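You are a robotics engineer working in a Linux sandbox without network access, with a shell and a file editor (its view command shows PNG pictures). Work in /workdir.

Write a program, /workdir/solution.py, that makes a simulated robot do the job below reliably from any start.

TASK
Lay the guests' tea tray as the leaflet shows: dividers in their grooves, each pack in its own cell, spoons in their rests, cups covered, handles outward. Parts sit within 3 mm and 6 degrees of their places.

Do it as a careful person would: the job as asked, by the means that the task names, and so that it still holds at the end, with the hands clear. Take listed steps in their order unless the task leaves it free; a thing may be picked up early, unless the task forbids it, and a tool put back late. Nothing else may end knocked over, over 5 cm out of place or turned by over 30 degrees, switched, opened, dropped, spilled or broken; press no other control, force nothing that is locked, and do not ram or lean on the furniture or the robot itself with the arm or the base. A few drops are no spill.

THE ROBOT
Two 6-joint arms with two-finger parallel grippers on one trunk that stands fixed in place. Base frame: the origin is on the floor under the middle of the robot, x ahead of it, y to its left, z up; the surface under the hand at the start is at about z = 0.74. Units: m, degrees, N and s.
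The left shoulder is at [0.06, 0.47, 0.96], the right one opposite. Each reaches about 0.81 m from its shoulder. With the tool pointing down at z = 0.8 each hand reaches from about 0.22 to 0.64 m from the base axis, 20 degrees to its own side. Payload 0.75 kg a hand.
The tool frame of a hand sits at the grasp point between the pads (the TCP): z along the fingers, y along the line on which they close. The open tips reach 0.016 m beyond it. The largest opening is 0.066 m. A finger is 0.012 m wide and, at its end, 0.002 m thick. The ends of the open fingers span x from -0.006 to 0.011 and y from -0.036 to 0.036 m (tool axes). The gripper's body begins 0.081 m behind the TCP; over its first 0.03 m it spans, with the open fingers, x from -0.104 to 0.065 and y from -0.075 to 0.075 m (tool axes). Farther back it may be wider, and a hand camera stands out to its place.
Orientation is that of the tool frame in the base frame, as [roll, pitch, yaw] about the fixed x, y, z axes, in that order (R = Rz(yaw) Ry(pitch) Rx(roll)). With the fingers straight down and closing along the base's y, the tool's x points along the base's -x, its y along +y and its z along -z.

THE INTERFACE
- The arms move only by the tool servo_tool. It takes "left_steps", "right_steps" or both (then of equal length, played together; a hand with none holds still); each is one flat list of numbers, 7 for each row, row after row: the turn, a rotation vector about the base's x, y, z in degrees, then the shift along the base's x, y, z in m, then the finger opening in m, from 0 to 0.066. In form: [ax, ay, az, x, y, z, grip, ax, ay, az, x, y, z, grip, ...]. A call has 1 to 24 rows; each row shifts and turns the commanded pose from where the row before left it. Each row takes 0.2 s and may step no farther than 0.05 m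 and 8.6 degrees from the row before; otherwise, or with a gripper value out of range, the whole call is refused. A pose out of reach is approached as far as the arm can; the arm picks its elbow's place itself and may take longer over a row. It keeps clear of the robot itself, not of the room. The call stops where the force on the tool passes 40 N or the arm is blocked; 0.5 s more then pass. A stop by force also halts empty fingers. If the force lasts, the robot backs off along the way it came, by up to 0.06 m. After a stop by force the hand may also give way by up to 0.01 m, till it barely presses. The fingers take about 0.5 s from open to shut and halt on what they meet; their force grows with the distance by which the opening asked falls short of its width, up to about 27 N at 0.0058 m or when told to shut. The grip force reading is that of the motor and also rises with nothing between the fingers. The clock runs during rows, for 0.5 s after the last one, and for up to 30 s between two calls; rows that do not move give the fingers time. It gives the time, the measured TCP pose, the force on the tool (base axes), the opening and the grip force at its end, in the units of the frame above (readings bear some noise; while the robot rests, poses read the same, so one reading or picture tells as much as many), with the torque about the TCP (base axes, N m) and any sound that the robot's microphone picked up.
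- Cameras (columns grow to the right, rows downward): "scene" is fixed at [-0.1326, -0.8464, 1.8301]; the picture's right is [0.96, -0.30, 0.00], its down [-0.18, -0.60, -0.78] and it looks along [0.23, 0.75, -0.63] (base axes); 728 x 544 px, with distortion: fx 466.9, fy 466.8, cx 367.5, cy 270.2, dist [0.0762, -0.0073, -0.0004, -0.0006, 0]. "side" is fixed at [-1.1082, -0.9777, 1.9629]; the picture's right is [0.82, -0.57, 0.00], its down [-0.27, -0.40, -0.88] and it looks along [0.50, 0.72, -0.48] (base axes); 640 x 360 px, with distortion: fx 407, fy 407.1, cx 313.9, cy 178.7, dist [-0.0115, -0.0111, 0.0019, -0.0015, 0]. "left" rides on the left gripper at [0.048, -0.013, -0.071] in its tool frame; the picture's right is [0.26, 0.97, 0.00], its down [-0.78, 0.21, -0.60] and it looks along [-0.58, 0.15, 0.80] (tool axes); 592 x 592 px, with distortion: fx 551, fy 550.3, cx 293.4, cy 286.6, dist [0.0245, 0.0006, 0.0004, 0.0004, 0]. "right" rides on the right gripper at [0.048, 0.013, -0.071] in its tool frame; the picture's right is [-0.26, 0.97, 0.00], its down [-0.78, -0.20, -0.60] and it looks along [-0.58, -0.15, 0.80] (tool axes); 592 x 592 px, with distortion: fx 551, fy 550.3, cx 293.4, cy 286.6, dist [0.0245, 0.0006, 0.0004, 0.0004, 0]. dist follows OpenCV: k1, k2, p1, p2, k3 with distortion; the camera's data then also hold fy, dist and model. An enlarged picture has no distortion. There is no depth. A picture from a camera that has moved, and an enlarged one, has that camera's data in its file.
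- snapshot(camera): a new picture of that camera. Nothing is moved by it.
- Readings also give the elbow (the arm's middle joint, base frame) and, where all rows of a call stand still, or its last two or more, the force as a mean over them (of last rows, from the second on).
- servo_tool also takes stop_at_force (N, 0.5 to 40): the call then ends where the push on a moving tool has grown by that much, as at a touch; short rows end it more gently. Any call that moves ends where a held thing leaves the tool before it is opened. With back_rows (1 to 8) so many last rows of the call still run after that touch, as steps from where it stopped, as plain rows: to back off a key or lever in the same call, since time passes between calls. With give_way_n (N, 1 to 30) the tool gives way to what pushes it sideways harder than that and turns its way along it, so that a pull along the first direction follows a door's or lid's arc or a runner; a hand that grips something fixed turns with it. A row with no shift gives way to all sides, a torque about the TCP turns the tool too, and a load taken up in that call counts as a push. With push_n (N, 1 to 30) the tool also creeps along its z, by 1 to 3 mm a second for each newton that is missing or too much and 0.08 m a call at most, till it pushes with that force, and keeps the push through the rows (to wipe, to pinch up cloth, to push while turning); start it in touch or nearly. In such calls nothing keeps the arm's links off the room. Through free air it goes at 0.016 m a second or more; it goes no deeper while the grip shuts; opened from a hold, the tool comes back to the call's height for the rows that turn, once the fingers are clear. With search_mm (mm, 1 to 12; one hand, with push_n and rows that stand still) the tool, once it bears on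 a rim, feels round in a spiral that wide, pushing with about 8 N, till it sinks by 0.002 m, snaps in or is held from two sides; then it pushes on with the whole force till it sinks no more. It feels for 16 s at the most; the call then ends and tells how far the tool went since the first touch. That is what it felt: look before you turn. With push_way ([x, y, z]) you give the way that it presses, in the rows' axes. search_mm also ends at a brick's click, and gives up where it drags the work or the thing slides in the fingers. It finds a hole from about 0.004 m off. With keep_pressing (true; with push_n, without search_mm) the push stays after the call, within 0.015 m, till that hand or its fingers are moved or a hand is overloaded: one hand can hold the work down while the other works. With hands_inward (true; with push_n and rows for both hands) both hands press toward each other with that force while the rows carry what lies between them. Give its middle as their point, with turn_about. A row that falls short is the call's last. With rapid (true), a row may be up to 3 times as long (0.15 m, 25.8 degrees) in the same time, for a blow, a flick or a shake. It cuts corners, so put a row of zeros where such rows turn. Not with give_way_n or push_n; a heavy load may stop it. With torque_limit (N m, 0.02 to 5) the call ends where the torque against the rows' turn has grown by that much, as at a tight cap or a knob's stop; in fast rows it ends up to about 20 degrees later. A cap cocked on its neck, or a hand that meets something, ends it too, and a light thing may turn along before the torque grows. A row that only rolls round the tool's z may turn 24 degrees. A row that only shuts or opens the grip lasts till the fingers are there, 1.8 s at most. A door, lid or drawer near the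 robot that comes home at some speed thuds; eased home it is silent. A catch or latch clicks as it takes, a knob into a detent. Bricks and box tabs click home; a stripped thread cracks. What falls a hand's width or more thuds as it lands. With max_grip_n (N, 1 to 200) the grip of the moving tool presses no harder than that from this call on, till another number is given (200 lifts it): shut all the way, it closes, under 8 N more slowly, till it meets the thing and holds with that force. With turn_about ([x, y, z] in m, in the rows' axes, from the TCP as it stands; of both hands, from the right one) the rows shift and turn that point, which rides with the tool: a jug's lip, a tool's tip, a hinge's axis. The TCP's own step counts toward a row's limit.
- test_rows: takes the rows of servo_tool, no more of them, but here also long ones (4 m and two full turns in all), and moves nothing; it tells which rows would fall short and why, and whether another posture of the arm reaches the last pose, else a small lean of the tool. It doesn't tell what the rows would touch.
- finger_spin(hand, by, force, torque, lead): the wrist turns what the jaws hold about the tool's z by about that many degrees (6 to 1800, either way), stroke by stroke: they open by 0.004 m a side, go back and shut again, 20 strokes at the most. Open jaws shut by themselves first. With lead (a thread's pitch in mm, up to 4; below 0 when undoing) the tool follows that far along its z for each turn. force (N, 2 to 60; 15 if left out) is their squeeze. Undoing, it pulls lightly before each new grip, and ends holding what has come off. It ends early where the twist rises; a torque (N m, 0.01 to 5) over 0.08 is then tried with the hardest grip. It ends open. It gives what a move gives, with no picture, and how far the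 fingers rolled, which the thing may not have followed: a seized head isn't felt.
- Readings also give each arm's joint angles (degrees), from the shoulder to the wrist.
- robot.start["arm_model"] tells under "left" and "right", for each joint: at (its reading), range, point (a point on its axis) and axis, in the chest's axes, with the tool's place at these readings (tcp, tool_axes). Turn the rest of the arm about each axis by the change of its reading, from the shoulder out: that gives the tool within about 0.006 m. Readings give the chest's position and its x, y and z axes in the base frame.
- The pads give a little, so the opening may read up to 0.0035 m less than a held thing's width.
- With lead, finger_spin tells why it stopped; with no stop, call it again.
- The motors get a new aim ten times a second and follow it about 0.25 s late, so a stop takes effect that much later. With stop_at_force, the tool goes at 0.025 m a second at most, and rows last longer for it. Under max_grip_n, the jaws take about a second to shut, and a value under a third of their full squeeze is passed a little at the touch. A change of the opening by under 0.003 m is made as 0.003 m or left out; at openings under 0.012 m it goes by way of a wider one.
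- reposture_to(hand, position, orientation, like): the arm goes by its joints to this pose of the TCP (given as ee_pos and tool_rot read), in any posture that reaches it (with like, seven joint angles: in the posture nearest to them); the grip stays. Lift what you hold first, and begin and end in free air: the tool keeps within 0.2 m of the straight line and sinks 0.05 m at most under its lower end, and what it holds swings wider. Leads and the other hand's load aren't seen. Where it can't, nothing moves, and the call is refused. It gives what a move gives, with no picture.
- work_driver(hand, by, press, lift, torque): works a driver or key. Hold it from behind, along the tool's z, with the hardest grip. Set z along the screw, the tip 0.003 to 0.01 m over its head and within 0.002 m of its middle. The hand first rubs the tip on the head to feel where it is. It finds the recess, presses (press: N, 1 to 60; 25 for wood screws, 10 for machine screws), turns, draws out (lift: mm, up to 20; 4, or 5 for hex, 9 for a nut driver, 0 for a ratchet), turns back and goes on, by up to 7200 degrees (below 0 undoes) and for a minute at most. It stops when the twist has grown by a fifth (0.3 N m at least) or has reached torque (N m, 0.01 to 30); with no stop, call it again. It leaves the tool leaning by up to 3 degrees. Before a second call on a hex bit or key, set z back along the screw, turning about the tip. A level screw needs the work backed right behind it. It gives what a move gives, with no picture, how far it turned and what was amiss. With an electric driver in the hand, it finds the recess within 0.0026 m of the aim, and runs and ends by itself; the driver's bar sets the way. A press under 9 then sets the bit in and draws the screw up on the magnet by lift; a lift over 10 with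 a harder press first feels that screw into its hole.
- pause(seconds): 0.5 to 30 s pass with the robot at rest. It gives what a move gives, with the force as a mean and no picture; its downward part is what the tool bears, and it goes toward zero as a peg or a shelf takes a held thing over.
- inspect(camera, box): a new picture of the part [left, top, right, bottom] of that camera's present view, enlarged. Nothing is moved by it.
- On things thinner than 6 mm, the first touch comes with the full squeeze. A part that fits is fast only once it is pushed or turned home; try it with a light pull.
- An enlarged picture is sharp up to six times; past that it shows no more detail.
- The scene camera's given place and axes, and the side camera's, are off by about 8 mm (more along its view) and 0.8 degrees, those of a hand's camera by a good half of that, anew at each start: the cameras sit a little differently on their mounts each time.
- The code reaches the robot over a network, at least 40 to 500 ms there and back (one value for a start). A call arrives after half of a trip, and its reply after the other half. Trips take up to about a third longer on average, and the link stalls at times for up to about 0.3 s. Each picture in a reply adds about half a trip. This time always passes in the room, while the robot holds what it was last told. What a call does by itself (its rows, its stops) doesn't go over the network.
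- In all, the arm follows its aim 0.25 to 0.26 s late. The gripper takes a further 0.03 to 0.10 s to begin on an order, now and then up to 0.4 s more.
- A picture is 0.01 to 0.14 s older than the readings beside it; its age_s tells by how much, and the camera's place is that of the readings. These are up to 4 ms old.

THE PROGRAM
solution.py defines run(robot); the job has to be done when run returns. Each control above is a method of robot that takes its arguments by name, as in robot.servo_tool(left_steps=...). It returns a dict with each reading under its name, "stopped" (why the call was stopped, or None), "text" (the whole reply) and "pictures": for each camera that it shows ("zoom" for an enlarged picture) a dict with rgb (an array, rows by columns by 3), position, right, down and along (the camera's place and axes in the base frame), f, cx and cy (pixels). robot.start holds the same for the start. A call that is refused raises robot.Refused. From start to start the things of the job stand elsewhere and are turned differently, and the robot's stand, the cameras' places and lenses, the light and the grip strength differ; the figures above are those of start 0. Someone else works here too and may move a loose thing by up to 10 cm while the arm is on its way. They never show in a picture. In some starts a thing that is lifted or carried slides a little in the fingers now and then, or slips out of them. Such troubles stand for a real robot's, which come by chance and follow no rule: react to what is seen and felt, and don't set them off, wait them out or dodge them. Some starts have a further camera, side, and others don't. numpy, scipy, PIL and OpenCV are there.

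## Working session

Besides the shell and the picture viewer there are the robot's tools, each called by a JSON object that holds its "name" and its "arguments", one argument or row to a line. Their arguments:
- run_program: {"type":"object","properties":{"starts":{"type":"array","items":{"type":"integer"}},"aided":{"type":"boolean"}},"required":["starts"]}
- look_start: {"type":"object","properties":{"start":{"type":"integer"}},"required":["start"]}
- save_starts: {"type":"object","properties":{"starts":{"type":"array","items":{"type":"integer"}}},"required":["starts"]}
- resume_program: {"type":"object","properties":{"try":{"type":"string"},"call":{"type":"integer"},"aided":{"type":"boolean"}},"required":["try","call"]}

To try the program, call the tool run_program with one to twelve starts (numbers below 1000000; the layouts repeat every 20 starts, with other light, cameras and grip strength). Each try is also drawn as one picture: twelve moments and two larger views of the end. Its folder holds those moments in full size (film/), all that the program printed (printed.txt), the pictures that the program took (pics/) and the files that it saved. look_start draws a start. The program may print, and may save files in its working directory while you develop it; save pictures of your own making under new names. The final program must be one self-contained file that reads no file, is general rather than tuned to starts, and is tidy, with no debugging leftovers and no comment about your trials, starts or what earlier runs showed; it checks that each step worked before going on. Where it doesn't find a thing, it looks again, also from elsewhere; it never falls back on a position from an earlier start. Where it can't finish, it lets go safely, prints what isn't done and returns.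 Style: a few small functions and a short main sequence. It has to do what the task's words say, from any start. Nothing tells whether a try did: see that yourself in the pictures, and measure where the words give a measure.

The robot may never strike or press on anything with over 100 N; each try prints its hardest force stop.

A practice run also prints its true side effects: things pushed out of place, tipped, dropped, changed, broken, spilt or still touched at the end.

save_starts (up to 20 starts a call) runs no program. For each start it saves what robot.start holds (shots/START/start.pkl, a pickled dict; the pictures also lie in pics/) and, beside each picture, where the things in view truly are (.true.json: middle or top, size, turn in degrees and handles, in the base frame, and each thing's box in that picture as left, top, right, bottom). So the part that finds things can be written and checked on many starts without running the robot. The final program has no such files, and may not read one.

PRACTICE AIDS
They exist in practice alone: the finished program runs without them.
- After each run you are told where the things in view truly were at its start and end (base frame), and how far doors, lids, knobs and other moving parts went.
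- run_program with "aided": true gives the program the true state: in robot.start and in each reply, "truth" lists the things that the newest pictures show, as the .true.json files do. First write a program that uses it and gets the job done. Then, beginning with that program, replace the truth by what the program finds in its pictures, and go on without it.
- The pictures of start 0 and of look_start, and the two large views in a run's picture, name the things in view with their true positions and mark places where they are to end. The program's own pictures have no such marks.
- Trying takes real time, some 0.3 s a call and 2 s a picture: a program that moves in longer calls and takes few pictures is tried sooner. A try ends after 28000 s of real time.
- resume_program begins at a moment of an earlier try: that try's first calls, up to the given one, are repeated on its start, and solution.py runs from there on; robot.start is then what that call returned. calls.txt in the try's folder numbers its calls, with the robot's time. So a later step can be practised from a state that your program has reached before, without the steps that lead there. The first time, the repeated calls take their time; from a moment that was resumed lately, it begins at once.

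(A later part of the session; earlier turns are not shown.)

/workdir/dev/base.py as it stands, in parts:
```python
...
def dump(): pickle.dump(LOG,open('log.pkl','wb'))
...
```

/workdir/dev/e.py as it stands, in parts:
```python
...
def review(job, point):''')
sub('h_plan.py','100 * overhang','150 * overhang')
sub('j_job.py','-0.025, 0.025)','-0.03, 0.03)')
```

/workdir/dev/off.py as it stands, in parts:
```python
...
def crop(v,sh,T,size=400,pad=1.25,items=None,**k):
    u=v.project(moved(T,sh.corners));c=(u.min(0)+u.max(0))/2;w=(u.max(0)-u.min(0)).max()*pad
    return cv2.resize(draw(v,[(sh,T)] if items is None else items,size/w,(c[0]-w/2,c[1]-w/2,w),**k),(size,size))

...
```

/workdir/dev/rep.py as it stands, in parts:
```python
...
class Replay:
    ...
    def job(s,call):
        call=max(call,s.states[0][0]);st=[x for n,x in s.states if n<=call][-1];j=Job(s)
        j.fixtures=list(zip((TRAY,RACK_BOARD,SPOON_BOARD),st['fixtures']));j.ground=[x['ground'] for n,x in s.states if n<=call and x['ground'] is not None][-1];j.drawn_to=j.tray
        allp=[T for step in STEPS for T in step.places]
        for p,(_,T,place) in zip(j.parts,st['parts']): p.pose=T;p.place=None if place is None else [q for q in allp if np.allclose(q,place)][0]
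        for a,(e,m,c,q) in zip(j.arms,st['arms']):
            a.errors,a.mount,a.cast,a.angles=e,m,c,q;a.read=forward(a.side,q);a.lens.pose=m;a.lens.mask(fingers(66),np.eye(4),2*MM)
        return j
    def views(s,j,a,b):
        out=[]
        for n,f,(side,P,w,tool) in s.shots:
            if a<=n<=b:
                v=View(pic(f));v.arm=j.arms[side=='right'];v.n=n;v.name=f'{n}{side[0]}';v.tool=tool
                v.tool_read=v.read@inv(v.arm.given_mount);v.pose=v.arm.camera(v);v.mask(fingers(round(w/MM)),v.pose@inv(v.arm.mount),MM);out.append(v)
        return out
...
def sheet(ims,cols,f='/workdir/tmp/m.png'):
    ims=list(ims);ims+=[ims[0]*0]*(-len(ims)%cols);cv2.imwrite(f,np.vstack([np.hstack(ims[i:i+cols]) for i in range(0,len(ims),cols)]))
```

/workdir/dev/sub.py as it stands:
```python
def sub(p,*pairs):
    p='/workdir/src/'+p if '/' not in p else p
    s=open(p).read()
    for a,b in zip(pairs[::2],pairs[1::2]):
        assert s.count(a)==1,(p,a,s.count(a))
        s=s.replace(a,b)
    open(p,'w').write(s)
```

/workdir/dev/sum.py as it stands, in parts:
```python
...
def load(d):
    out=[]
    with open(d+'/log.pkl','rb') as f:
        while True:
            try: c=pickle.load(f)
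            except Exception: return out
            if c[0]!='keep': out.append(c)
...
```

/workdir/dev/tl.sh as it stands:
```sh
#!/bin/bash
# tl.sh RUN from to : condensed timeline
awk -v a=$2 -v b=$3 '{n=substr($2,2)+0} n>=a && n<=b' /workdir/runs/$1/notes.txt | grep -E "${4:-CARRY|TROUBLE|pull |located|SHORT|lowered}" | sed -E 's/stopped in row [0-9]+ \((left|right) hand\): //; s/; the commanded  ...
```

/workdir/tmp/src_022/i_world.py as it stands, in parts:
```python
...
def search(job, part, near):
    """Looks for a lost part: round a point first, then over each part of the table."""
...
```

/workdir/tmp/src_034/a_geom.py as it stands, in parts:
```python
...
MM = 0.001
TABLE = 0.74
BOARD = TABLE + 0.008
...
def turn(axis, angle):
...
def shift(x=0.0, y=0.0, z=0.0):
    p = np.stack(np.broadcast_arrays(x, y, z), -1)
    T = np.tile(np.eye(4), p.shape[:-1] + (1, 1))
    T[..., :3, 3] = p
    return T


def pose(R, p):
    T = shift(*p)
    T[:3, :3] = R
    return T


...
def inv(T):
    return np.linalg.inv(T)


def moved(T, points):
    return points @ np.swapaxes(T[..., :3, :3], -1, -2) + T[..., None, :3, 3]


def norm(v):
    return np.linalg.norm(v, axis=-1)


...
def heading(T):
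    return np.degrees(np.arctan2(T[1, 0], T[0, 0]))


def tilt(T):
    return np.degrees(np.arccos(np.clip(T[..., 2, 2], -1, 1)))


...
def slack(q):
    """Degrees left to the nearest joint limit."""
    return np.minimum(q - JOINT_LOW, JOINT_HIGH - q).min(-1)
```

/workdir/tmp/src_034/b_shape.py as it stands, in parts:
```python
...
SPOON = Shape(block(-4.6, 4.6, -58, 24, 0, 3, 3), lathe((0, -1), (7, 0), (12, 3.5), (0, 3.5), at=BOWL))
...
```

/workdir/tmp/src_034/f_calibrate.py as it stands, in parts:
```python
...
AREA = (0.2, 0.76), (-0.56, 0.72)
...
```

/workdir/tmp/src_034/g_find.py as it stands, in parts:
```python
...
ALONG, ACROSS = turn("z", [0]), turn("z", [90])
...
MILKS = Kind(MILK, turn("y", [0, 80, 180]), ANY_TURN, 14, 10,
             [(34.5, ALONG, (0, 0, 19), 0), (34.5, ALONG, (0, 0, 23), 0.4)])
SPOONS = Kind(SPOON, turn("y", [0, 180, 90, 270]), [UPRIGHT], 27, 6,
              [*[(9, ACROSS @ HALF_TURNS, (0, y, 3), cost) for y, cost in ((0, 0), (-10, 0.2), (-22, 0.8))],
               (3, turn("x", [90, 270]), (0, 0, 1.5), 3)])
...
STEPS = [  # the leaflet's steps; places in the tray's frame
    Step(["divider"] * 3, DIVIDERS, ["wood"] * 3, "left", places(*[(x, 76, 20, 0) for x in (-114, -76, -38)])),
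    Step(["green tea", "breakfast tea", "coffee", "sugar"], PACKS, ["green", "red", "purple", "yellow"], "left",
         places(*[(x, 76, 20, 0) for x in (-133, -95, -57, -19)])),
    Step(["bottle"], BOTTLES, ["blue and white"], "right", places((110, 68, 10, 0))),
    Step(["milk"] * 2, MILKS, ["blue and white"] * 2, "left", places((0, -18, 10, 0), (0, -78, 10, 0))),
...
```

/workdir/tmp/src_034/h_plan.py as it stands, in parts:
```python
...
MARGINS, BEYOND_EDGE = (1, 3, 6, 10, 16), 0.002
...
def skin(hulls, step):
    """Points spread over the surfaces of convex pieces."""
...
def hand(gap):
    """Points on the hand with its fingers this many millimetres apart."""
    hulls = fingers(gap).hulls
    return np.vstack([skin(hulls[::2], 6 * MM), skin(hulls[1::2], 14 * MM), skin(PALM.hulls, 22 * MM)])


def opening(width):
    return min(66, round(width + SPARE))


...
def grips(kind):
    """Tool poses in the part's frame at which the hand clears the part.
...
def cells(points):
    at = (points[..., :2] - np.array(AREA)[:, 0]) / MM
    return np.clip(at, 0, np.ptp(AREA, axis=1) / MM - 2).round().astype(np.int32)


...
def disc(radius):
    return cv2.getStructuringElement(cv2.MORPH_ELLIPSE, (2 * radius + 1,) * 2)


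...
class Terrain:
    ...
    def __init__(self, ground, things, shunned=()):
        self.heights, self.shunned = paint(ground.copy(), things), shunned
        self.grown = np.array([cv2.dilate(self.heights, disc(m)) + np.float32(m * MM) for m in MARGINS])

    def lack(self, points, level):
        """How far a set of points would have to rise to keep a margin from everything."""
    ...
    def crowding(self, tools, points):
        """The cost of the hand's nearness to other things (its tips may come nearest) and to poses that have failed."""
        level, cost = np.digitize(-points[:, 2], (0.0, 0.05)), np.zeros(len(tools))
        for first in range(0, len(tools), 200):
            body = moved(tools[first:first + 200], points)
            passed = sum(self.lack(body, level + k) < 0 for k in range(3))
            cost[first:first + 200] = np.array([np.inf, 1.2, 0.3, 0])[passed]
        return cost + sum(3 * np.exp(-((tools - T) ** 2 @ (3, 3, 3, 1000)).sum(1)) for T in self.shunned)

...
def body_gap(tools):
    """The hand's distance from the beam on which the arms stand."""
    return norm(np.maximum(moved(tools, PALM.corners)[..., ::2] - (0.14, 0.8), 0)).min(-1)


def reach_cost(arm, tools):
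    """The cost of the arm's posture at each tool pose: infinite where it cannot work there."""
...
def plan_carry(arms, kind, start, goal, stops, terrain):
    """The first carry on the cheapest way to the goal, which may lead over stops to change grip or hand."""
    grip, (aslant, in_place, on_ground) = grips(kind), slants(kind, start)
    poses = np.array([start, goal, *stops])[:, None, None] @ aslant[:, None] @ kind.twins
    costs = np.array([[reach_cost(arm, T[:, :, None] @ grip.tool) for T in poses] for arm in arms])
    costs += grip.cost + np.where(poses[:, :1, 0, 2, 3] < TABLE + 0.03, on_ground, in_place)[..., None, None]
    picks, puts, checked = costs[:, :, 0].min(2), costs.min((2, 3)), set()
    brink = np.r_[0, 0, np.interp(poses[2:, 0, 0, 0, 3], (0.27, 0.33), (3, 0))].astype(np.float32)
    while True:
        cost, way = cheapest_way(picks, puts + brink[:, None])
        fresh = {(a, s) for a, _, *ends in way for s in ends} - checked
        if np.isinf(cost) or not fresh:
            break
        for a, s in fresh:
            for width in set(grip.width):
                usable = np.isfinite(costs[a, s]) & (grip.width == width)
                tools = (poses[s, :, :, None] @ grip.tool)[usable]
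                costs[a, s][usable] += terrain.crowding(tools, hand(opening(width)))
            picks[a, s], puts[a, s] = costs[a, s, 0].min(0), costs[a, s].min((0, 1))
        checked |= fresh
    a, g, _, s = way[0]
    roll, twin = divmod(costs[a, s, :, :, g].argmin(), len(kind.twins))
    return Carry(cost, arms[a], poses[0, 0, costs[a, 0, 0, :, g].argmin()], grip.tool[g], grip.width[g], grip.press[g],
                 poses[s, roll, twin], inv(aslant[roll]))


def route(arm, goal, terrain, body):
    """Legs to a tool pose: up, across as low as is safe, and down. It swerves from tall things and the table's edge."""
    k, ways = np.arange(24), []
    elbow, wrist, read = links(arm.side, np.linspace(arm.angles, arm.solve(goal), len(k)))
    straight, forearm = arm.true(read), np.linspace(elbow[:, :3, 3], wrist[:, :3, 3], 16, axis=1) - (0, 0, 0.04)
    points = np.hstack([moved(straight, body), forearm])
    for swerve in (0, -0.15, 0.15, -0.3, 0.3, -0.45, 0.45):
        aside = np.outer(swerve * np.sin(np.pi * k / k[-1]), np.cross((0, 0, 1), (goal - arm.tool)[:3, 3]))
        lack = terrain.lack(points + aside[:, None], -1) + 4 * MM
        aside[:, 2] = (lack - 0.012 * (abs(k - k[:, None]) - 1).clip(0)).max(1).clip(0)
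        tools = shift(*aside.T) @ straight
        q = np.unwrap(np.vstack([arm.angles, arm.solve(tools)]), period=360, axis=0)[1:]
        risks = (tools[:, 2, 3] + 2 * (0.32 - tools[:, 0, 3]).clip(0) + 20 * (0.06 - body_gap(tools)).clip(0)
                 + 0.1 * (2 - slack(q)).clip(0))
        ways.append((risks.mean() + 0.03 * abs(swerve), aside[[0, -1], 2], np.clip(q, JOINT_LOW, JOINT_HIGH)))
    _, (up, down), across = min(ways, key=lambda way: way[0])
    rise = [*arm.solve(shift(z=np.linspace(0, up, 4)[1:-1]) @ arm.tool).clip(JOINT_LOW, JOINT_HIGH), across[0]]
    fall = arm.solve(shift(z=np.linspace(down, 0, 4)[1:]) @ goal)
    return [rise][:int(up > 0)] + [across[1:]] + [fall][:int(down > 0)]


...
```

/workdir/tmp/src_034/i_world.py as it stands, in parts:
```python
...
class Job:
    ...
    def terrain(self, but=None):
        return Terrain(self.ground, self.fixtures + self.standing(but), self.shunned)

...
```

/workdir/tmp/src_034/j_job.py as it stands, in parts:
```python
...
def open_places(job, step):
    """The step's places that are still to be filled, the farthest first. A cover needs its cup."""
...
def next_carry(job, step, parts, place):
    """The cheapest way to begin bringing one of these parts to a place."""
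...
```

```bash
cd /workdir && dev/tl.sh 034_start89 838 868 '.' 170; dev/tl.sh 034_start89 1014 1027 '.' 170; cat dev/sl.py; for r in 031 032 033 034; do python dev/sl.py $r; done 2>&1 | cut -c1-200 | grep -v hook
```

```text
#838 fixture 0 [(0.72), (0.72)] mm[-0.2 0.0 0.1] deg[-0.0 -0.0 -0.0]
#838 confirm milk 0.81 249 mm[-0.1 0.3 -0.1] deg[0.4 -0.1 -0.0]
#838 confirm milk 0.80 200 mm[-0.3 -0.2 0.6] deg[-0.4 0.2 -0.0]
#838 confirm bottle 0.63 563 mm[0.3 0.4 0.2] deg[0.3 -0.1 0.2]
#838 confirm sugar 0.75 320 mm[0.0 -0.1 -0.2] deg[-0.1 -0.0 0.1]
#838 confirm coffee 0.64 206 mm[-0.1 -0.1 -0.5] deg[-0.0 -0.0 -0.1]
#838 confirm breakfast tea 0.69 216 mm[0.1 -0.1 -0.5] deg[-0.0 0.1 -0.1]
#838 confirm green tea 0.65 117 mm[0.4 -0.3 0.0] deg[-0.1 -0.3 0.2]
#838 off divider [-0.58 1.1 0.29] 0.57
#838 off divider [ 0.91 -0.72 -0.06] 0.35
#838 off divider [-0.11 -0.03 0.87] 0.24
#838 off green tea [-1.1 1.27 -0.42] 0.49
#838 off breakfast tea [ 0.89 -1.13 -0.17] 0.32
#838 off coffee [-1.02 -1. -0.48] 0.19
#838 off sugar [ 0.14 0.23 -0.18] 0.99
#838 off bottle [ 1.11 -0.23 -0.2 ] 0.37
#838 off milk [-0.32 -0.24 0.56] 0.42
#838 off milk [0.61 1.15 0.47] 0.74
#838 CARRY spoon right 11.50 [ 0.44 -0.28] 0.98 [ 0.33 -0.11] 0.00 lean [0.98 0. ] 9 press
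#842 confirm spoon 0.55 57 mm[0.0 0.0 0.1] deg[0.1 -0.2 -0.7]
#843 trim 0 [-0.22 -0.76 -0.35] [-0.05 0.19 0.09]
#844 confirm spoon 0.46 48 mm[0.1 0.7 -1.0] deg[0.2 -0.0 -0.1]
#845 trim 0 [-0.07 -0.64 -0.44] [-0.05 0.01 0.18]
#847 gripped 9.10 mm[-1.2 0.6 -4.2] deg[-0.2 -0.5 0.0]
#849 held 0.48 15 mm[0.3 0.7 0.3] deg[7.9 -0.0 0.4]
#851 lower mm[-0.8 0.3 2.7] deg[0.1 0.2 -0.0] [-5.5 -7.9 16.3]
#852 lower mm[-0.8 0.3 2.7] deg[0.1 0.2 -0.0] [-5. -6.8 16.3]
#855 confirm spoon 0.48 49 mm[-0.0 0.0 -0.0] deg[0.0 -0.3 -0.6]
#855 CARRY spoon left 5.59 [ 0.33 -0.11] 0.00 [0.5 0.13] 0.00 lean [24. 24.] 9 press
#859 confirm spoon 0.57 85 mm[-2.0 0.4 -0.8] deg[-0.4 0.3 -0.7]
#860 trim 0 [ 0.07 0.59 -0.67] [ 0.03 -0.05 0.03]
#861 confirm spoon 0.57 86 mm[0.1 0.9 -0.2] deg[0.3 0.4 -0.1]
#863 trim 1 [-0.78 -0.47 0.91] [0.03 0.09 0.15]
#865 gripped 9.10 mm[1.0 2.3 -1.3] deg[0.1 0.1 -0.0]
#866 TROUBLE in put the held thing left the tool 0.00 [341.06 -95.14 863.89]
#868 TROUBLE ('spoon',) the held thing left the tool
#868 REVIEW [ 0.34 -0.1 ]
#1014 fixture 1 [(0.78), (0.78)] mm[0.3 -0.2 -0.1] deg[-0.0 -0.0 -0.0]
#1014 fallen spoon 0.28 [482. 627. 738.] 68 0.15 [451. 512. 757.] 111 0.13 [447. 500. 758.] 67
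#1014 CARRY spoon right 13.51 [ 0.44 -0.22] 2.75 [ 0.39 -0.11] 0.00 lean [2.75 0. ] 9 press
#1018 confirm spoon 0.53 53 mm[0.7 0.5 1.1] deg[0.0 -0.0 0.4]
#1019 trim 0 [-0.48 -1.81 -0.23] [ 0.01 0.21 -0.31]
#1020 confirm spoon 0.49 43 mm[-0.3 0.3 0.7] deg[0.0 -0.1 -0.1]
#1022 trim 1 [ 0.25 -0.6 0.36] [ 0.02 0.03 -0.31]
#1024 gripped 9.10 mm[-0.6 -0.0 -3.1] deg[-0.2 0.0 -0.0]
#1025 TROUBLE in put the held thing left the tool 0.00 [ 393.72 -110.61 776.88]
#1027 TROUBLE ('spoon',) the held thing left the tool
#1027 REVIEW [ 0.39 -0.11]
"""sl.py RUN..: slips and how they ended"""
from rep import *
import re
NM={'green tea':'green','breakfast tea':'breakfast','coffee':'coffee pack','cup':'tea cup','sugar':'sugar'}
for d in sorted(sum([glob.glob(f'/workdir/runs/{r}_start*') for r in sys.argv[1:]],[])):
    if not os.path.exists(d+'/notes.txt'): continue
    L=open(d+'/notes.txt').read().splitlines();R=None;nc=0
    for i,l in enumerate(L):
        m=re.search(r'CARRY (.*?) (left|right) [\d.]+ \[(.*?)\] [\d.]+ \[(.*?)\]',l)
        if m: name=m[1];a=np.array(m[3].split(),float);b=np.array(m[4].split(),float);nc+=1
        if 'gripped' in l: t0=float(l.split()[0])
        m=re.search(r'#(\d+) TROUBLE in put.*(left the tool|dropped).*\[(.*)\]',l)
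        if m:
            R=R or Replay(d);n=int(m[1]);p=np.array(m[3].split(),float)/1e3
            ts=[t for k in range(n+2,min(n+14,len(R.replies))) for t in R.truth(k,NM.get(name,name))]
            t=min(ts[-12:],key=lambda t:norm(np.array(t['centre'][:2])-p[:2])) if ts else None
            f=[x for x in L[i:] if 'located '+name in x][:1]
            print(d[14:],n,name,'carry',nc,'dt %.0f'%(float(l.split()[0])-t0),'way %.2f/%.2f'%(norm(p[:2]-a),norm(b-a)),'z %.0f'%(p[2]*1e3-740),'->',(np.array(t['centre'])-(0,0,.74)).round(3) if t else None,'d %.2f'%norm(np.array(t['centre'][:2])-p[:2]) if t else '',t and t.get('tilt',0),'found',[re.sub(r' +',' ',x).split('#')[1].split('[')[0].replace('located '+name,'') for x in f])
031_start14 546 spoon carry 12 dt 3 way 0.13/0.24 z 61 -> [ 0.363 -0.182  0.021] d 0.08 34 found []
031_start28 839 cup carry 17 dt 3 way 0.11/0.23 z 98 -> [ 0.527 -0.234  0.041] d 0.08 0 found ['852  0.49 ']
032_start19 519 spoon carry 11 dt 3 way 0.08/0.27 z 63 -> [ 0.441 -0.168  0.021] d 0.08 0 found ['536  0.58 ']
032_start19 740 spoon carry 13 dt 4 way 0.21/0.22 z 71 -> [ 0.411 -0.086  0.022] d 0.07 1 found ['757  0.61 ']
032_start19 880 cover carry 17 dt 5 way 0.24/0.50 z 78 -> [ 0.332 -0.248  0.014] d 0.07 0 found ['897  0.53 ']
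032_start21 97 divider carry 2 dt 5 way 0.16/0.27 z 106 -> [0.534 0.233 0.002] d 0.06 90 found ['114  0.65 ']
032_start21 434 milk carry 13 dt 7 way 0.19/0.42 z 63 -> [0.39  0.357 0.022] d 0.05 0 found ['451  0.57 ']
032_start21 612 spoon carry 19 dt 3 way 0.08/0.23 z 63 -> [ 0.384 -0.192  0.027] d 0.08 0 found ['629  0.58 ']
032_start21 684 cup carry 21 dt 5 way 0.08/0.43 z 93 -> [ 0.566 -0.16   0.041] d 0.05 0 found ['701  0.64 ']
032_start21 784 cover carry 24 dt 6 way 0.32/0.48 z 138 -> [ 0.286 -0.14   0.014] d 0.15 180 found ['801  0.54 ']
032_start23 71 divider carry 1 dt 7 way 0.33/0.36 z 120 -> [0.551 0.082 0.025] d 0.07 83 found ['88  0.75 ']
032_start23 185 divider carry 5 dt 6 way 0.31/0.42 z 112 -> [0.504 0.153 0.024] d 0.06 96 found ['202  0.72 ']
032_start23 461 bottle carry 12 dt 6 way 0.17/0.26 z 163 -> None  None found []
032_start23 768 milk carry 13 dt 6 way 0.08/0.28 z 58 -> [0.433 0.262 0.016] d 0.07 81 found ['786  0.65 ']
032_start23 857 spoon carry 16 dt 4 way 0.08/0.31 z 60 -> [ 0.364 -0.144  0.027] d 0.02 91 found ['874  0.60 ']
032_start26 480 spoon carry 12 dt 4 way 0.15/0.25 z 64 -> [ 0.329 -0.075  0.01 ] d 0.06 180 found ['497  0.65 ']
032_start26 698 cup carry 18 dt 3 way 0.08/0.27 z 93 -> [ 0.519 -0.089  0.042] d 0.03 17 found ['715  0.61 ']
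032_start26 767 cover carry 20 dt 3 way 0.11/0.33 z 63 -> [ 0.438 -0.258  0.022] d 0.07 0 found ['784  0.60 ']
032_start26 856 cover carry 23 dt 5 way 0.26/0.34 z 105 -> [ 0.377 -0.06   0.02 ] d 0.00 15 found ['873  0.59 ']
032_start33 72 divider carry 1 dt 4 way 0.00/0.22 z 95 -> [0.46  0.33  0.032] d 0.00 0 found ['89  0.60 ']
032_start33 167 divider carry 4 dt 5 way 0.02/0.29 z 97 -> [0.459 0.449 0.026] d 0.02 90 found ['184  0.67 ']
032_start33 277 coffee carry 7 dt 6 way 0.17/0.21 z 147 -> [0.54  0.185 0.033] d 0.06 0 found ['294  0.72 ']
032_start33 347 breakfast tea carry 9 dt 7 way 0.26/0.49 z 83 -> [0.438 0.425 0.04 ] d 0.06 90 found ['365  0.72 ']
032_start33 457 bottle carry 12 dt 5 way 0.14/0.14 z 139 -> None  None found ['475  0.48 ']
032_start33 776 cup carry 19 dt 7 way 0.30/0.31 z 102 -> [ 0.362 -0.064  0.051] d 0.02 13 found ['793  0.57 ']
032_start35 195 divider carry 3 dt 5 way 0.21/0.31 z 93 -> [0.464 0.322 0.026] d 0.05 90 found ['212  0.65 ']
032_start35 375 breakfast tea carry 7 dt 6 way 0.19/0.39 z 129 -> [0.564 0.459 0.032] d 0.12 90 found ['392  0.67 ']
032_start35 477 green tea carry 11 dt 3 way 0.02/0.19 z 90 -> [0.577 0.373 0.041] d 0.03 0 found ['494  0.69 ']
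032_start35 539 bottle carry 13 dt 3 way 0.00/0.17 z 117 -> None  None found []
032_start35 681 spoon carry 17 dt 4 way 0.17/0.28 z 75 -> [ 0.365 -0.059  0.022] d 0.06 1 found ['698  0.60 ']
032_start35 935 cover carry 23 dt 4 way 0.16/0.49 z 95 -> [ 0.413 -0.259  0.022] d 0.09 0 found ['952  0.48 ']
032_start35 961 cover carry 24 dt 5 way 0.15/0.51 z 81 -> [ 0.355 -0.257  0.024] d 0.06 4 found ['978  0.51 ']
032_start37 75 divider carry 1 dt 4 way 0.10/0.25 z 101 -> [0.47  0.204 0.002] d 0.05 90 found ['92  0.73 ']
032_start37 374 bottle carry 9 dt 3 way 0.01/0.16 z 119 -> None  None found []
032_start37 434 milk carry 11 dt 6 way 0.27/0.36 z 83 -> [0.381 0.172 0.04 ] d 0.08 0 found ['452  0.72 ']
032_start37 590 spoon carry 15 dt 3 way 0.08/0.22 z 59 -> [ 0.386 -0.248  0.01 ] d 0.06 180 found ['607  0.56 ']
032_start38 79 divider carry 1 dt 6 way 0.21/0.22 z 125 -> [0.481 0.148 0.038] d 0.07 88 found ['108  0.47 ']
032_start49 168 divider carry 1 dt 5 way 0.26/0.46 z 105 -> [0.591 0.222 0.008] d 0.05 88 found ['186  0.64 ']
032_start49 199 divider carry 2 dt 6 way 0.35/0.38 z 123 -> [0.539 0.039 0.036] d 0.04 86 found ['217  0.64 ']
032_start49 747 milk carry 16 dt 4 way 0.00/0.29 z 58 -> [0.401 0.351 0.022] d 0.01 0 found ['764  0.62 ']
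032_start49 852 spoon carry 19 dt 3 way 0.01/0.18 z 60 -> [ 0.446 -0.274  0.021] d 0.00 0 found ['869  0.58 ']
032_start49 1052 cup carry 25 dt 5 way 0.31/0.39 z 85 -> [ 0.425 -0.113  0.033] d 0.04 0 found ['1070  0.62 ']
032_start52 122 divider carry 2 dt 3 way 0.01/0.43 z 98 -> [0.417 0.536 0.032] d 0.02 0 found ['139  0.66 ']
032_start52 194 divider carry 4 dt 4 way 0.24/0.36 z 116 -> [0.53  0.28  0.002] d 0.07 90 found ['211  0.73 ']
032_start52 960 divider carry 26 dt 9 way 0.13/0.14 z 106 -> [0.43  0.109 0.037] d 0.02 91 found ['1029  0.49 ']
032_start52 1125 sugar carry 27 dt 7 way 0.21/0.44 z 128 -> [0.607 0.326 0.033] d 0.03 0 found ['1142  0.71 ']
033_start34 504 cup carry 13 dt 12 way 0.54/0.56 z 85 -> [0.358 0.174 0.043] d 0.02 0 found ['521  0.62 ']
033_start34 592 cover carry 16 dt 3 way 0.14/0.53 z 87 -> [ 0.326 -0.263  0.032] d 0.04 29 found ['609  0.56 ']
034_start41 75 divider carry 1 dt 5 way 0.02/0.23 z 94 -> [0.459 0.328 0.032] d 0.01 4 found ['92  0.54 ']
034_start41 435 bottle carry 11 dt 5 way 0.04/0.15 z 132 -> None  None found ['452  0.44 ']
034_start41 581 spoon carry 16 dt 4 way 0.05/0.26 z 65 -> [ 0.385 -0.148  0.021] d 0.06 0 found ['598  0.54 ']
034_start41 646 spoon carry 18 dt 5 way 0.21/0.23 z 70 -> [ 0.353 -0.076  0.022] d 0.08 1 found ['663  0.54 ']
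034_start41 743 cup carry 20 dt 6 way 0.31/0.44 z 111 -> [ 0.362 -0.042  0.039] d 0.04 79 found ['838  0.49 ']
034_start41 911 cup carry 23 dt 4 way 0.10/0.32 z 90 -> [ 0.574 -0.287  0.041] d 0.13 0 found ['949  0.56 ']
034_start58 144 divider carry 3 dt 6 way 0.28/0.29 z 123 -> [0.481 0.106 0.044] d 0.04 0 found ['161  0.58 ']
034_start58 460 milk carry 12 dt 8 way 0.03/0.10 z 54 -> [0.289 0.293 0.016] d 0.05 81 found ['477  0.61 ']
034_start58 589 spoon carry 16 dt 5 way 0.22/0.23 z 73 -> [ 0.37  -0.092  0.022] d 0.06 1 found ['606  0.62 ']
034_start58 802 cover carry 22 dt 5 way 0.28/0.29 z 130 -> [ 0.432 -0.166  0.031] d 0.07 28 found ['819  0.59 ']
034_start63 71 divider carry 1 dt 7 way 0.09/0.40 z 128 -> [0.508 0.338 0.018] d 0.03 68 found ['88  0.51 ']
034_start63 329 sugar carry 8 dt 6 way 0.27/0.45 z 106 -> [0.583 0.255 0.033] d 0.08 0 found ['346  0.74 ']
034_start63 777 cover carry 23 dt 5 way 0.11/0.43 z 80 -> [ 0.407 -0.226  0.028] d 0.04 15 found ['794  0.59 ']
034_start67 71 divider carry 1 dt 6 way 0.10/0.41 z 104 -> [0.414 0.335 0.01 ] d 0.02 90 found ['88  0.59 ']
034_start67 132 divider carry 3 dt 6 way 0.09/0.26 z 101 -> [0.478 0.178 0.025] d 0.03 31 found ['185  0.61 ']
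034_start67 346 breakfast tea carry 8 dt 5 way 0.18/0.49 z 114 -> [0.486 0.379 0.057] d 0.06 0 found ['363  0.66 ']
034_start67 615 milk carry 14 dt 6 way 0.13/0.14 z 73 -> [0.389 0.123 0.028] d 0.04 26 found ['632  0.75 ']
034_start67 751 spoon carry 18 dt 5 way 0.23/0.36 z 125 -> [ 0.421 -0.095  0.002] d 0.07 1 found ['768  0.59 ']
034_start67 882 cup carry 19 dt 5 way 0.13/0.50 z 95 -> [ 0.549 -0.358  0.041] d 0.06 0 found ['899  0.60 ']
034_start67 977 cover carry 22 dt 6 way 0.28/0.52 z 96 -> [ 0.565 -0.218  0.02 ] d 0.06 15 found ['995  0.53 ']
034_start89 69 divider carry 1 dt 4 way 0.04/0.42 z 111 -> [0.509 0.43  0.032] d 0.04 0 found ['86  0.50 ']
034_start89 98 divider carry 2 dt 4 way 0.08/0.34 z 122 -> [0.52  0.296 0.042] d 0.02 45 found ['115  0.65 ']
034_start89 790 milk carry 17 dt 5 way 0.30/0.30 z 80 -> [0.455 0.168 0.029] d 0.01 53 found ['807  0.71 ']
034_start89 866 spoon carry 20 dt 3 way 0.02/0.29 z 124 -> [ 0.216 -0.057 -0.738] d 0.13 1 found ['1042  0.57 ']
034_start89 1025 spoon carry 21 dt 4 way 0.12/0.12 z 37 -> [ 0.399 -0.118  0.002] d 0.01 1 found ['1042  0.57 ']
034_start89 1137 cup carry 23 dt 5 way 0.22/0.31 z 78 -> [ 0.629 -0.221  0.05 ] d 0.23 2 found []
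034_start92 125 divider carry 2 dt 5 way 0.14/0.28 z 88 -> [0.444 0.378 0.026] d 0.06 90 found ['142  0.54 ']
034_start92 150 divider carry 3 dt 4 way 0.05/0.36 z 95 -> [0.414 0.536 0.032] d 0.04 0 found ['168  0.63 ']
034_start92 585 spoon carry 17 dt 5 way 0.21/0.22 z 71 -> [0.318 0.021 0.022] d 0.02 1 found ['602  0.62 ']
034_start92 724 cup carry 21 dt 4 way 0.04/0.32 z 93 -> [ 0.541 -0.199  0.041] d 0.00 0 found ['741  0.63 ']
034_start92 826 cover carry 24 dt 3 way 0.02/0.26 z 60 -> [ 0.436 -0.245  0.022] d 0.02 0 found ['844  0.63 ']
```

```bash
cd /workdir && python - <<'E'
import glob,re,collections
tot=collections.Counter();sl=collections.Counter()
for d in sorted(glob.glob('runs/02[2-9]_*')+glob.glob('runs/03*')):
    try: L=open(d+'/notes.txt').read().splitlines()
    except: continue
    ev=[];k=0
    for l in L:
        m=re.search(r'CARRY (.*?) (left|right) ([\d.]+)',l)
        if m: key=(m[1] if m[1] in('divider','spoon','cup','cover','milk','bottle') else 'pack',l.rstrip().endswith('press'));k+=1
        if ' gripped' in l and 'rim' not in l: tot[key]+=1
        if 'TROUBLE in put' in l and 'left the tool' in l and 'hook' not in l: sl[key]+=1;ev.append((k,*key))
    if ev: print(d,k,ev)
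for k in sorted(tot): print(k,sl[k],tot[k])
E
```

```text
runs/022_start2 21 [(13, 'spoon', False), (17, 'cup', False)]
runs/022_start8 18 [(13, 'spoon', False), (17, 'cover', False)]
runs/024_start2 55 [(20, 'spoon', True), (22, 'spoon', True)]
runs/024_start7 77 [(2, 'divider', False)]
runs/024_start8 14 [(13, 'cup', False)]
runs/029_start20 19 [(15, 'cup', False), (17, 'cup', False)]
runs/029_start24 35 [(2, 'divider', False)]
runs/029_start31 20 [(16, 'cup', False)]
runs/031_start14 18 [(12, 'spoon', False)]
runs/031_start28 20 [(17, 'cup', False)]
runs/032_start52 28 [(26, 'divider', True)]
runs/033_start34 18 [(13, 'cup', False), (16, 'cover', False)]
runs/034_start89 23 [(17, 'milk', False), (20, 'spoon', True), (21, 'spoon', True)]
('bottle', False) 0 58
('cover', False) 2 114
('cup', False) 7 148
('divider', False) 2 178
('divider', True) 1 43
('milk', False) 1 123
('pack', False) 0 243
('spoon', False) 3 123
('spoon', True) 4 47
```

```bash
cd /workdir/dev && cat > y1.py <<'E'
from rep import *
R=Replay('034_start67');j=R.job(776);part=[p for p in j.parts if p.name=='spoon' and p.place is None][0]
print(part.pose,inv(j.tray)@part.pose)
ter=j.terrain(part);g=grips(SPOONS);tools=part.pose@g.tool
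for arm in j.arms:
    c=reach_cost(arm,tools)
    for k in np.where(np.isfinite(c))[0]:
        pts=hand(opening(g.width[k]));level=np.digitize(-pts[:,2],(0.0,0.05));body=moved(tools[k],pts);at=cells(body)
        lack=ter.grown[level,at[:,0],at[:,1]]-body[:,2]
        if g.press[k]: print(arm.side,k,g.width[k],'lean %.0f'%(180-tilt(tools[k])),[round(lack[level==l].max()*1e3,1) for l in range(3)],(pts[lack.argmax()]*1e3).round())
v=R.views(j,755,768)
sheet([crop(x,SPOON,part.pose,400,2.5) for x in v[:6]],3)
E
python y1.py | head -60
```

```text
[[-0.235  0.972 -0.014  0.424]
 [-0.972 -0.235 -0.007 -0.095]
 [-0.011  0.012  1.     0.741]
 [ 0.     0.     0.     1.   ]] [[ 0.318 -0.948  0.015 -0.015]
 [ 0.948  0.318  0.006  0.145]
 [-0.011  0.012  1.     0.001]
 [ 0.     0.     0.     1.   ]]
left 163 9 lean 49 [np.float64(-2.2), np.float64(28.0), np.float64(125.8)] [ 66.  24. -94.]
left 167 9 lean 41 [np.float64(-2.3), np.float64(24.7), np.float64(102.8)] [ 66.  24. -82.]
left 209 9 lean 41 [np.float64(-1.9), np.float64(23.3), np.float64(130.7)] [-94. -18. -98.]
left 213 9 lean 49 [np.float64(-1.6), np.float64(26.4), np.float64(151.3)] [-94. -18. -98.]
left 285 9 lean 49 [np.float64(18.0), np.float64(18.0), np.float64(134.2)] [ 66.  24. -82.]
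left 289 9 lean 41 [np.float64(16.4), np.float64(15.8), np.float64(118.9)] [ 66.  24. -82.]
left 327 9 lean 33 [np.float64(16.6), np.float64(15.3), np.float64(110.6)] [-94. -36. -98.]
left 331 9 lean 41 [np.float64(18.0), np.float64(17.6), np.float64(118.0)] [-75. -18. -98.]
left 335 9 lean 49 [np.float64(19.8), np.float64(20.0), np.float64(136.6)] [-75. -18. -98.]
right 38 9 lean 49 [np.float64(-2.3), np.float64(32.1), np.float64(109.6)] [ 66.  24. -94.]
right 42 9 lean 41 [np.float64(-2.4), np.float64(28.1), np.float64(93.2)] [ 66.  24. -94.]
right 46 9 lean 33 [np.float64(-2.4), np.float64(24.0), np.float64(23.7)] [ 16.  27. -20.]
right 50 9 lean 25 [np.float64(-2.4), np.float64(20.8), np.float64(26.5)] [  7.  34. -52.]
right 52 9 lean 23 [np.float64(-2.4), np.float64(-2.6), np.float64(9.9)] [ 22. -75. -76.]
right 54 9 lean 17 [np.float64(-2.3), np.float64(14.1), np.float64(12.2)] [ 17.  29. -24.]
right 56 9 lean 15 [np.float64(-2.4), np.float64(2.8), np.float64(4.0)] [ 22. -54. -76.]
right 58 9 lean 9 [np.float64(-2.2), np.float64(11.8), np.float64(23.8)] [ 20.  34. -52.]
right 60 9 lean 7 [np.float64(-2.3), np.float64(6.4), np.float64(17.7)] [-31. -34. -52.]
right 62 9 lean 1 [np.float64(-2.1), np.float64(5.4), np.float64(22.6)] [ 31.  34. -52.]
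right 64 9 lean 1 [np.float64(-2.1), np.float64(10.7), np.float64(27.0)] [-114.  -18.  -98.]
right 66 9 lean 7 [np.float64(-2.6), np.float64(2.5), np.float64(0.9)] [ 19.  34. -30.]
right 68 9 lean 9 [np.float64(-2.6), np.float64(13.0), np.float64(60.1)] [-114.  -18.  -98.]
right 70 9 lean 15 [np.float64(-2.7), np.float64(1.1), np.float64(6.3)] [-22.  75. -76.]
right 72 9 lean 17 [np.float64(-2.6), np.float64(20.2), np.float64(79.1)] [-114.  -18.  -98.]
right 74 9 lean 23 [np.float64(-2.5), np.float64(-1.3), np.float64(13.5)] [-22.  75. -76.]
right 76 9 lean 25 [np.float64(-2.5), np.float64(23.7), np.float64(99.6)] [-114.  -18.  -98.]
right 80 9 lean 33 [np.float64(-2.3), np.float64(27.7), np.float64(121.0)] [-114.  -36.  -98.]
right 84 9 lean 41 [np.float64(-2.0), np.float64(32.1), np.float64(143.3)] [-114.  -36.  -98.]
right 88 9 lean 49 [np.float64(-1.8), np.float64(36.9), np.float64(165.8)] [-114.  -36.  -98.]
right 163 9 lean 49 [np.float64(-2.2), np.float64(28.0), np.float64(125.8)] [ 66.  24. -94.]
right 167 9 lean 41 [np.float64(-2.3), np.float64(24.7), np.float64(102.8)] [ 66.  24. -82.]
right 171 9 lean 33 [np.float64(-2.3), np.float64(24.9), np.float64(77.7)] [ 66.  24. -94.]
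right 173 9 lean 31 [np.float64(-2.3), np.float64(5.4), np.float64(17.5)] [ 22. -75. -76.]
right 175 9 lean 25 [np.float64(-2.3), np.float64(22.1), np.float64(21.1)] [ 14.  26. -17.]
right 177 9 lean 23 [np.float64(-2.3), np.float64(5.7), np.float64(10.1)] [ 22. -54. -76.]
right 179 9 lean 17 [np.float64(-2.2), np.float64(19.8), np.float64(23.6)] [  7.  34. -52.]
right 181 9 lean 15 [np.float64(-2.3), np.float64(6.3), np.float64(14.2)] [-31. -34. -52.]
right 183 9 lean 9 [np.float64(-2.1), np.float64(18.2), np.float64(21.9)] [  7.  34. -52.]
right 185 9 lean 7 [np.float64(-2.2), np.float64(12.5), np.float64(18.3)] [-20. -34. -52.]
right 187 9 lean 1 [np.float64(-2.0), np.float64(14.9), np.float64(21.7)] [ 20.  34. -52.]
right 189 9 lean 1 [np.float64(-2.0), np.float64(17.3), np.float64(43.1)] [-114.  -18.  -98.]
right 191 9 lean 7 [np.float64(-2.4), np.float64(9.1), np.float64(19.0)] [ 31.  34. -52.]
right 193 9 lean 9 [np.float64(-2.4), np.float64(18.7), np.float64(60.3)] [-114.  -18.  -98.]
right 195 9 lean 15 [np.float64(-2.6), np.float64(7.2), np.float64(6.6)] [ 8. 19. -2.]
right 197 9 lean 17 [np.float64(-2.5), np.float64(20.8), np.float64(79.2)] [-114.  -18.  -98.]
right 199 9 lean 23 [np.float64(-2.4), np.float64(7.0), np.float64(13.6)] [-22.  75. -76.]
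right 201 9 lean 25 [np.float64(-2.3), np.float64(21.8), np.float64(99.5)] [-114.  -36.  -98.]
right 205 9 lean 33 [np.float64(-2.1), np.float64(23.7), np.float64(110.7)] [-94. -18. -98.]
right 209 9 lean 41 [np.float64(-1.9), np.float64(23.3), np.float64(130.7)] [-94. -18. -98.]
right 213 9 lean 49 [np.float64(-1.6), np.float64(26.4), np.float64(151.3)] [-94. -18. -98.]
right 285 9 lean 49 [np.float64(18.0), np.float64(18.0), np.float64(134.2)] [ 66.  24. -82.]
right 289 9 lean 41 [np.float64(16.4), np.float64(15.8), np.float64(118.9)] [ 66.  24. -82.]
right 293 9 lean 33 [np.float64(14.9), np.float64(16.3), np.float64(98.9)] [ 66.  24. -69.]
```

```bash
cd /workdir/dev && cat > y2.py <<'E'
"""y2.py name n: how often a dropped part has no plan"""
from rep import *
import re
name,N=sys.argv[1],int(sys.argv[2]);rng=np.random.default_rng(1);out=[];cases=[]
for d in sorted(glob.glob('/workdir/runs/033_start*')):
    R=Replay(d);C=[m for l in open(d+'/notes.txt') if (m:=re.search(r'#(\d+) CARRY %s (left|right) [\d.]+ \[(.*?)\] [\d.]+ \[(.*?)\]'%name,l))]
    for k in range(N):
        m=C[rng.integers(len(C))];j=R.job(int(m[1]));a,b=(np.array(m[i].split(),float) for i in(3,4))
        step=[s for s in STEPS if name in s.names][0];part=min([p for p in j.parts if p.name==name and p.place is None and p.pose is not None],key=lambda p:norm(p.pose[:2,3]-a));kind=part.kind
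        ter=j.terrain(part);sk=skin(kind.shape.hulls,4*MM)
        for _ in range(2000):
            p=a+(b-a)*rng.uniform()+rng.normal(size=2)*.035;r=rng.integers(min(2,len(kind.rests)) if kind is not MILKS else 3)
            at=cells(p);z=ter.heights[at[0],at[1]]
            if min(abs(z-np.array([TABLE,BOARD,TABLE+.02])))>.5*MM: continue
            T=shift(*p,z)@turn('z',rng.uniform(0,360))@kind.rests[r];q=moved(T,sk);at=cells(q);h=ter.heights[at[:,0],at[:,1]]
            if (h-q[:,2]).max()<1.5*MM and (h>z-MM).mean()>.8: break
        part.pose=T;place=[p for n,p in open_places(j,step) if n==name][0];c,_=next_carry(j,step,[part],place);out.append(c.cost)
        if np.isinf(c.cost): cases.append((d,int(m[1]),j.parts.index(part),T));print(d[-7:],'rest',r,(T[:3,3]*1e3).round(),'in tray',((inv(j.tray)@T)[:3,3]*1e3).round(),'%.0f'%heading(inv(j.tray)@T),flush=True)
out=np.array(out);print(name,len(out),'inf',np.isinf(out).sum(),'>20',(out>20).sum(),'median',np.median(out))
pickle.dump(cases,open(f'/workdir/tmp/inf_{name}.pkl','wb'))
E
export OMP_NUM_THREADS=1 OPENBLAS_NUM_THREADS=1; (for n in spoon divider milk; do timeout 180 python y2.py $n 6; done > ../tmp/y2a.txt 2>&1 &); for n in cup cover; do timeout 250 python y2.py $n 6; done; sleep 20; cat ../tmp/y2a.txt
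```

```text
cup 60 inf 0 >20 0 median 8.145674
start40 rest 1 [400. 143. 787.] in tray [61. 23. 47.] 4
start42 rest 1 [438. -11. 787.] in tray [136.  18.  47.] 32
start40 rest 0 [ 396. -192.  749.] in tray [-273.   39.    9.] 166
start43 rest 1 [367.  85. 763.] in tray [64. 18. 23.] 53
start43 rest 1 [372. 119. 763.] in tray [ 59. -16.  23.] 41
start40 rest 0 [344. 151. 762.] in tray [71. 78. 22.] 178
start45 rest 0 [375. 279. 742.] in tray [-81. 208.   2.] -91
start45 rest 0 [432. 321. 750.] in tray [-32. 259.  10.] 163
start48 rest 0 [560. 342. 750.] in tray [-305.  193.   10.] -91
divider 60 inf 4 >20 11 median 16.067316
start34 rest 2 [326. 268. 767.] in tray [-212.  -70.   27.] 2
start34 rest 2 [321. 155. 787.] in tray [-99. -80.  47.] -103
start34 rest 2 [413. 203. 787.] in tray [-144.   14.   47.] 98
start40 rest 2 [414. 382. 775.] in tray [300.  -1.  35.] 38
start40 rest 2 [392. 304. 775.] in tray [222.  25.  35.] -40
start42 rest 2 [350. 148. 787.] in tray [-18. -79.  47.] 151
start42 rest 2 [333. 538. 775.] in tray [-407. -119.   35.] 162
start43 rest 1 [372.  68. 774.] in tray [58. 35. 34.] -17
start43 rest 2 [418. 260. 767.] in tray [  18. -159.   27.] -73
start43 rest 2 [392. 314. 775.] in tray [  46. -212.   35.] 50
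start44 rest 2 [605. 349. 775.] in tray [-242.  199.   35.] 134
start44 rest 2 [399.  53. 787.] in tray [ 25. -42.  47.] -22
start45 rest 2 [415. 250. 767.] in tray [-37. 188.  27.] -41
start47 rest 2 [366. 375. 775.] in tray [  39. -336.   35.] 45
start47 rest 2 [513.  92. 787.] in tray [-97. -48.  47.] 31
start48 rest 2 [409.  20. 787.] in tray [ 4. 15. 47.] -36
start48 rest 2 [519. 296. 775.] in tray [-263.  148.   35.] -31
start69 rest 2 [449.  94. 787.] in tray [ 0. -7. 47.] 67
start69 rest 2 [437. 413. 775.] in tray [  34. -325.   35.] -135
start69 rest 2 [400. 368. 775.] in tray [  68. -277.   35.] 172
milk 60 inf 20 >20 20 median 7.312512
```

```bash
cd /workdir/dev && python - <<'E'
from sub import sub
sub('g_find.py','[(34.5, ALONG, (0, 0, 19), 0), (34.5, ALONG, (0, 0, 23), 0.4)]','[(34.5, ALONG, (0, 0, 19), 0), (34.5, ALONG, (0, 0, 23), 0.4), (32.5, ALONG, (0, 0, 12), 3)]')
sub('h_plan.py','''            passed = sum(self.lack(body, level + k) < 0 for k in range(3))
            cost[first:first + 200] = np.array([np.inf, 1.2, 0.3, 0])[passed]
''','''            passed = sum(self.lack(body, margins) < 0 for margins in (0, level, level + 1, level + 2))
            cost[first:first + 200] = np.array([np.inf, 15, 1.2, 0.3, 0])[passed]
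''',
'''        self.grown = np.array([cv2.dilate(self.heights, disc(m)) + np.float32(m * MM) for m in MARGINS])
''','''        self.grown = np.array([cv2.dilate(self.heights, disc(m)) + np.float32(m * MM) for m in MARGINS])
        self.front = AREA[0][0] + MM * np.median((abs(ground - TABLE - BEYOND_EDGE) < 0.1 * MM).sum(0))
''',
'''    brink = np.r_[0, 0, np.interp(poses[2:, 0, 0, 0, 3], (0.27, 0.33), (3, 0))].astype(np.float32)
''','''    brink = np.r_[0, 0, np.interp(poses[2:, 0, 0, 0, 3] - terrain.front, (0.02, 0.11), (4, 0))].astype(np.float32)
''',
'''        risks = (tools[:, 2, 3] + 2 * (0.32 - tools[:, 0, 3]).clip(0) + 20 * (0.06 - body_gap(tools)).clip(0)
                 + 0.1 * (2 - slack(q)).clip(0))
''','''        risks = (tools[:, 2, 3] + 2 * (terrain.front + 0.09 - tools[:, 0, 3]).clip(0)
                 + 20 * (0.06 - body_gap(tools)).clip(0) + 0.1 * (2 - slack(q)).clip(0))
''')
E
cat > y3.py <<'E'
from rep import *
for name in sys.argv[1:]:
    R=None
    for d,call,k,T in pickle.load(open(f'/workdir/tmp/inf_{name}.pkl','rb')):
        R=R if R and R.run==d else Replay(d);j=R.job(call);part=j.parts[k];part.pose=T;step=[s for s in STEPS if name in s.names][0]
        t=time.time();c,_=next_carry(j,step,[part],[p for n,p in open_places(j,step) if n==name][0])
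        print(name,d[-7:],(T[:3,3]*1e3).round(),'%.0f'%tilt(T),'->',c.arm.side,'%.1f'%c.cost,(c.end[:3,3]*1e3).round(),'%.0f'%tilt(c.end),'lean',(180-tilt(np.array([c.start,c.end])@c.grip)).round(),c.width,'front %.3f'%j.terrain().front,'%.0fs'%(time.time()-t),flush=True)
E
export OMP_NUM_THREADS=1 OPENBLAS_NUM_THREADS=1; timeout 500 python y3.py milk divider
```

```text
milk start34 [326. 268. 767.] 180 -> left 26.2 [317. 212. 774.] 80 lean [52. 48.] 32.5 front 0.248 7s
milk start34 [321. 155. 787.] 180 -> left 23.4 [335. 509. 762.] 80 lean [44. 56.] 32.5 front 0.248 8s
milk start34 [413. 203. 787.] 180 -> left 24.6 [578. 509. 762.] 80 lean [44. 56.] 32.5 front 0.248 6s
milk start40 [414. 382. 775.] 180 -> left 25.2 [362. 435. 762.] 80 lean [44. 56.] 32.5 front 0.258 5s
milk start40 [392. 304. 775.] 180 -> left 24.9 [492. 241. 774.] 80 lean [52. 48.] 32.5 front 0.258 5s
milk start42 [350. 148. 787.] 180 -> right 23.8 [ 486. -206.  762.] 80 lean [52. 48.] 32.5 front 0.250 10s
milk start42 [333. 538. 775.] 180 -> left 22.0 [354. 256. 774.] 80 lean [44. 58.] 32.5 front 0.250 4s
milk start43 [372.  68. 774.] 80 -> left inf [372.  68. 774.] 80 lean [96. 96.] 34.5 front 0.251 3s
milk start43 [418. 260. 767.] 180 -> left inf [418. 260. 767.] 180 lean [4. 4.] 34.5 front 0.251 9s
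milk start43 [392. 314. 775.] 180 -> left 24.3 [359. 315. 762.] 80 lean [44. 58.] 32.5 front 0.251 5s
milk start44 [605. 349. 775.] 180 -> left 25.4 [451. 490. 762.] 80 lean [52. 48.] 32.5 front 0.305 5s
milk start44 [399.  53. 787.] 180 -> right 23.8 [450. -74. 774.] 80 lean [44. 56.] 32.5 front 0.305 7s
milk start45 [415. 250. 767.] 180 -> left 39.6 [401. 294. 762.] 80 lean [44. 56.] 32.5 front 0.290 9s
milk start47 [366. 375. 775.] 180 -> left 23.0 [386. 363. 762.] 80 lean [44. 56.] 32.5 front 0.251 6s
milk start47 [513.  92. 787.] 180 -> left 24.5 [449. 218. 762.] 80 lean [60. 40.] 32.5 front 0.251 7s
milk start48 [409.  20. 787.] 180 -> left 25.7 [349. 439. 762.] 80 lean [44. 58.] 32.5 front 0.251 8s
milk start48 [519. 296. 775.] 180 -> left 25.1 [349. 439. 762.] 80 lean [52. 48.] 32.5 front 0.251 4s
milk start69 [449.  94. 787.] 180 -> left 25.4 [392. 342. 762.] 80 lean [44. 56.] 32.5 front 0.271 4s
milk start69 [437. 413. 775.] 180 -> left 23.4 [392. 368. 762.] 80 lean [52. 48.] 32.5 front 0.271 5s
milk start69 [400. 368. 775.] 180 -> left 23.3 [392. 368. 762.] 80 lean [52. 48.] 32.5 front 0.271 5s
divider start40 [344. 151. 762.] 90 -> left 40.1 [398. 139. 762.] 90 lean [30. 30.] 48.0 front 0.258 2s
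divider start45 [375. 279. 742.] 90 -> left inf [375. 279. 742.] 90 lean [86. 86.] 56.5 front 0.290 2s
divider start45 [432. 321. 750.] 90 -> left inf [432. 321. 750.] 90 lean [86. 86.] 56.5 front 0.290 2s
divider start48 [560. 342. 750.] 90 -> left inf [459. 142. 808.] 180 lean [86.  4.] 56.5 front 0.251 1s
```

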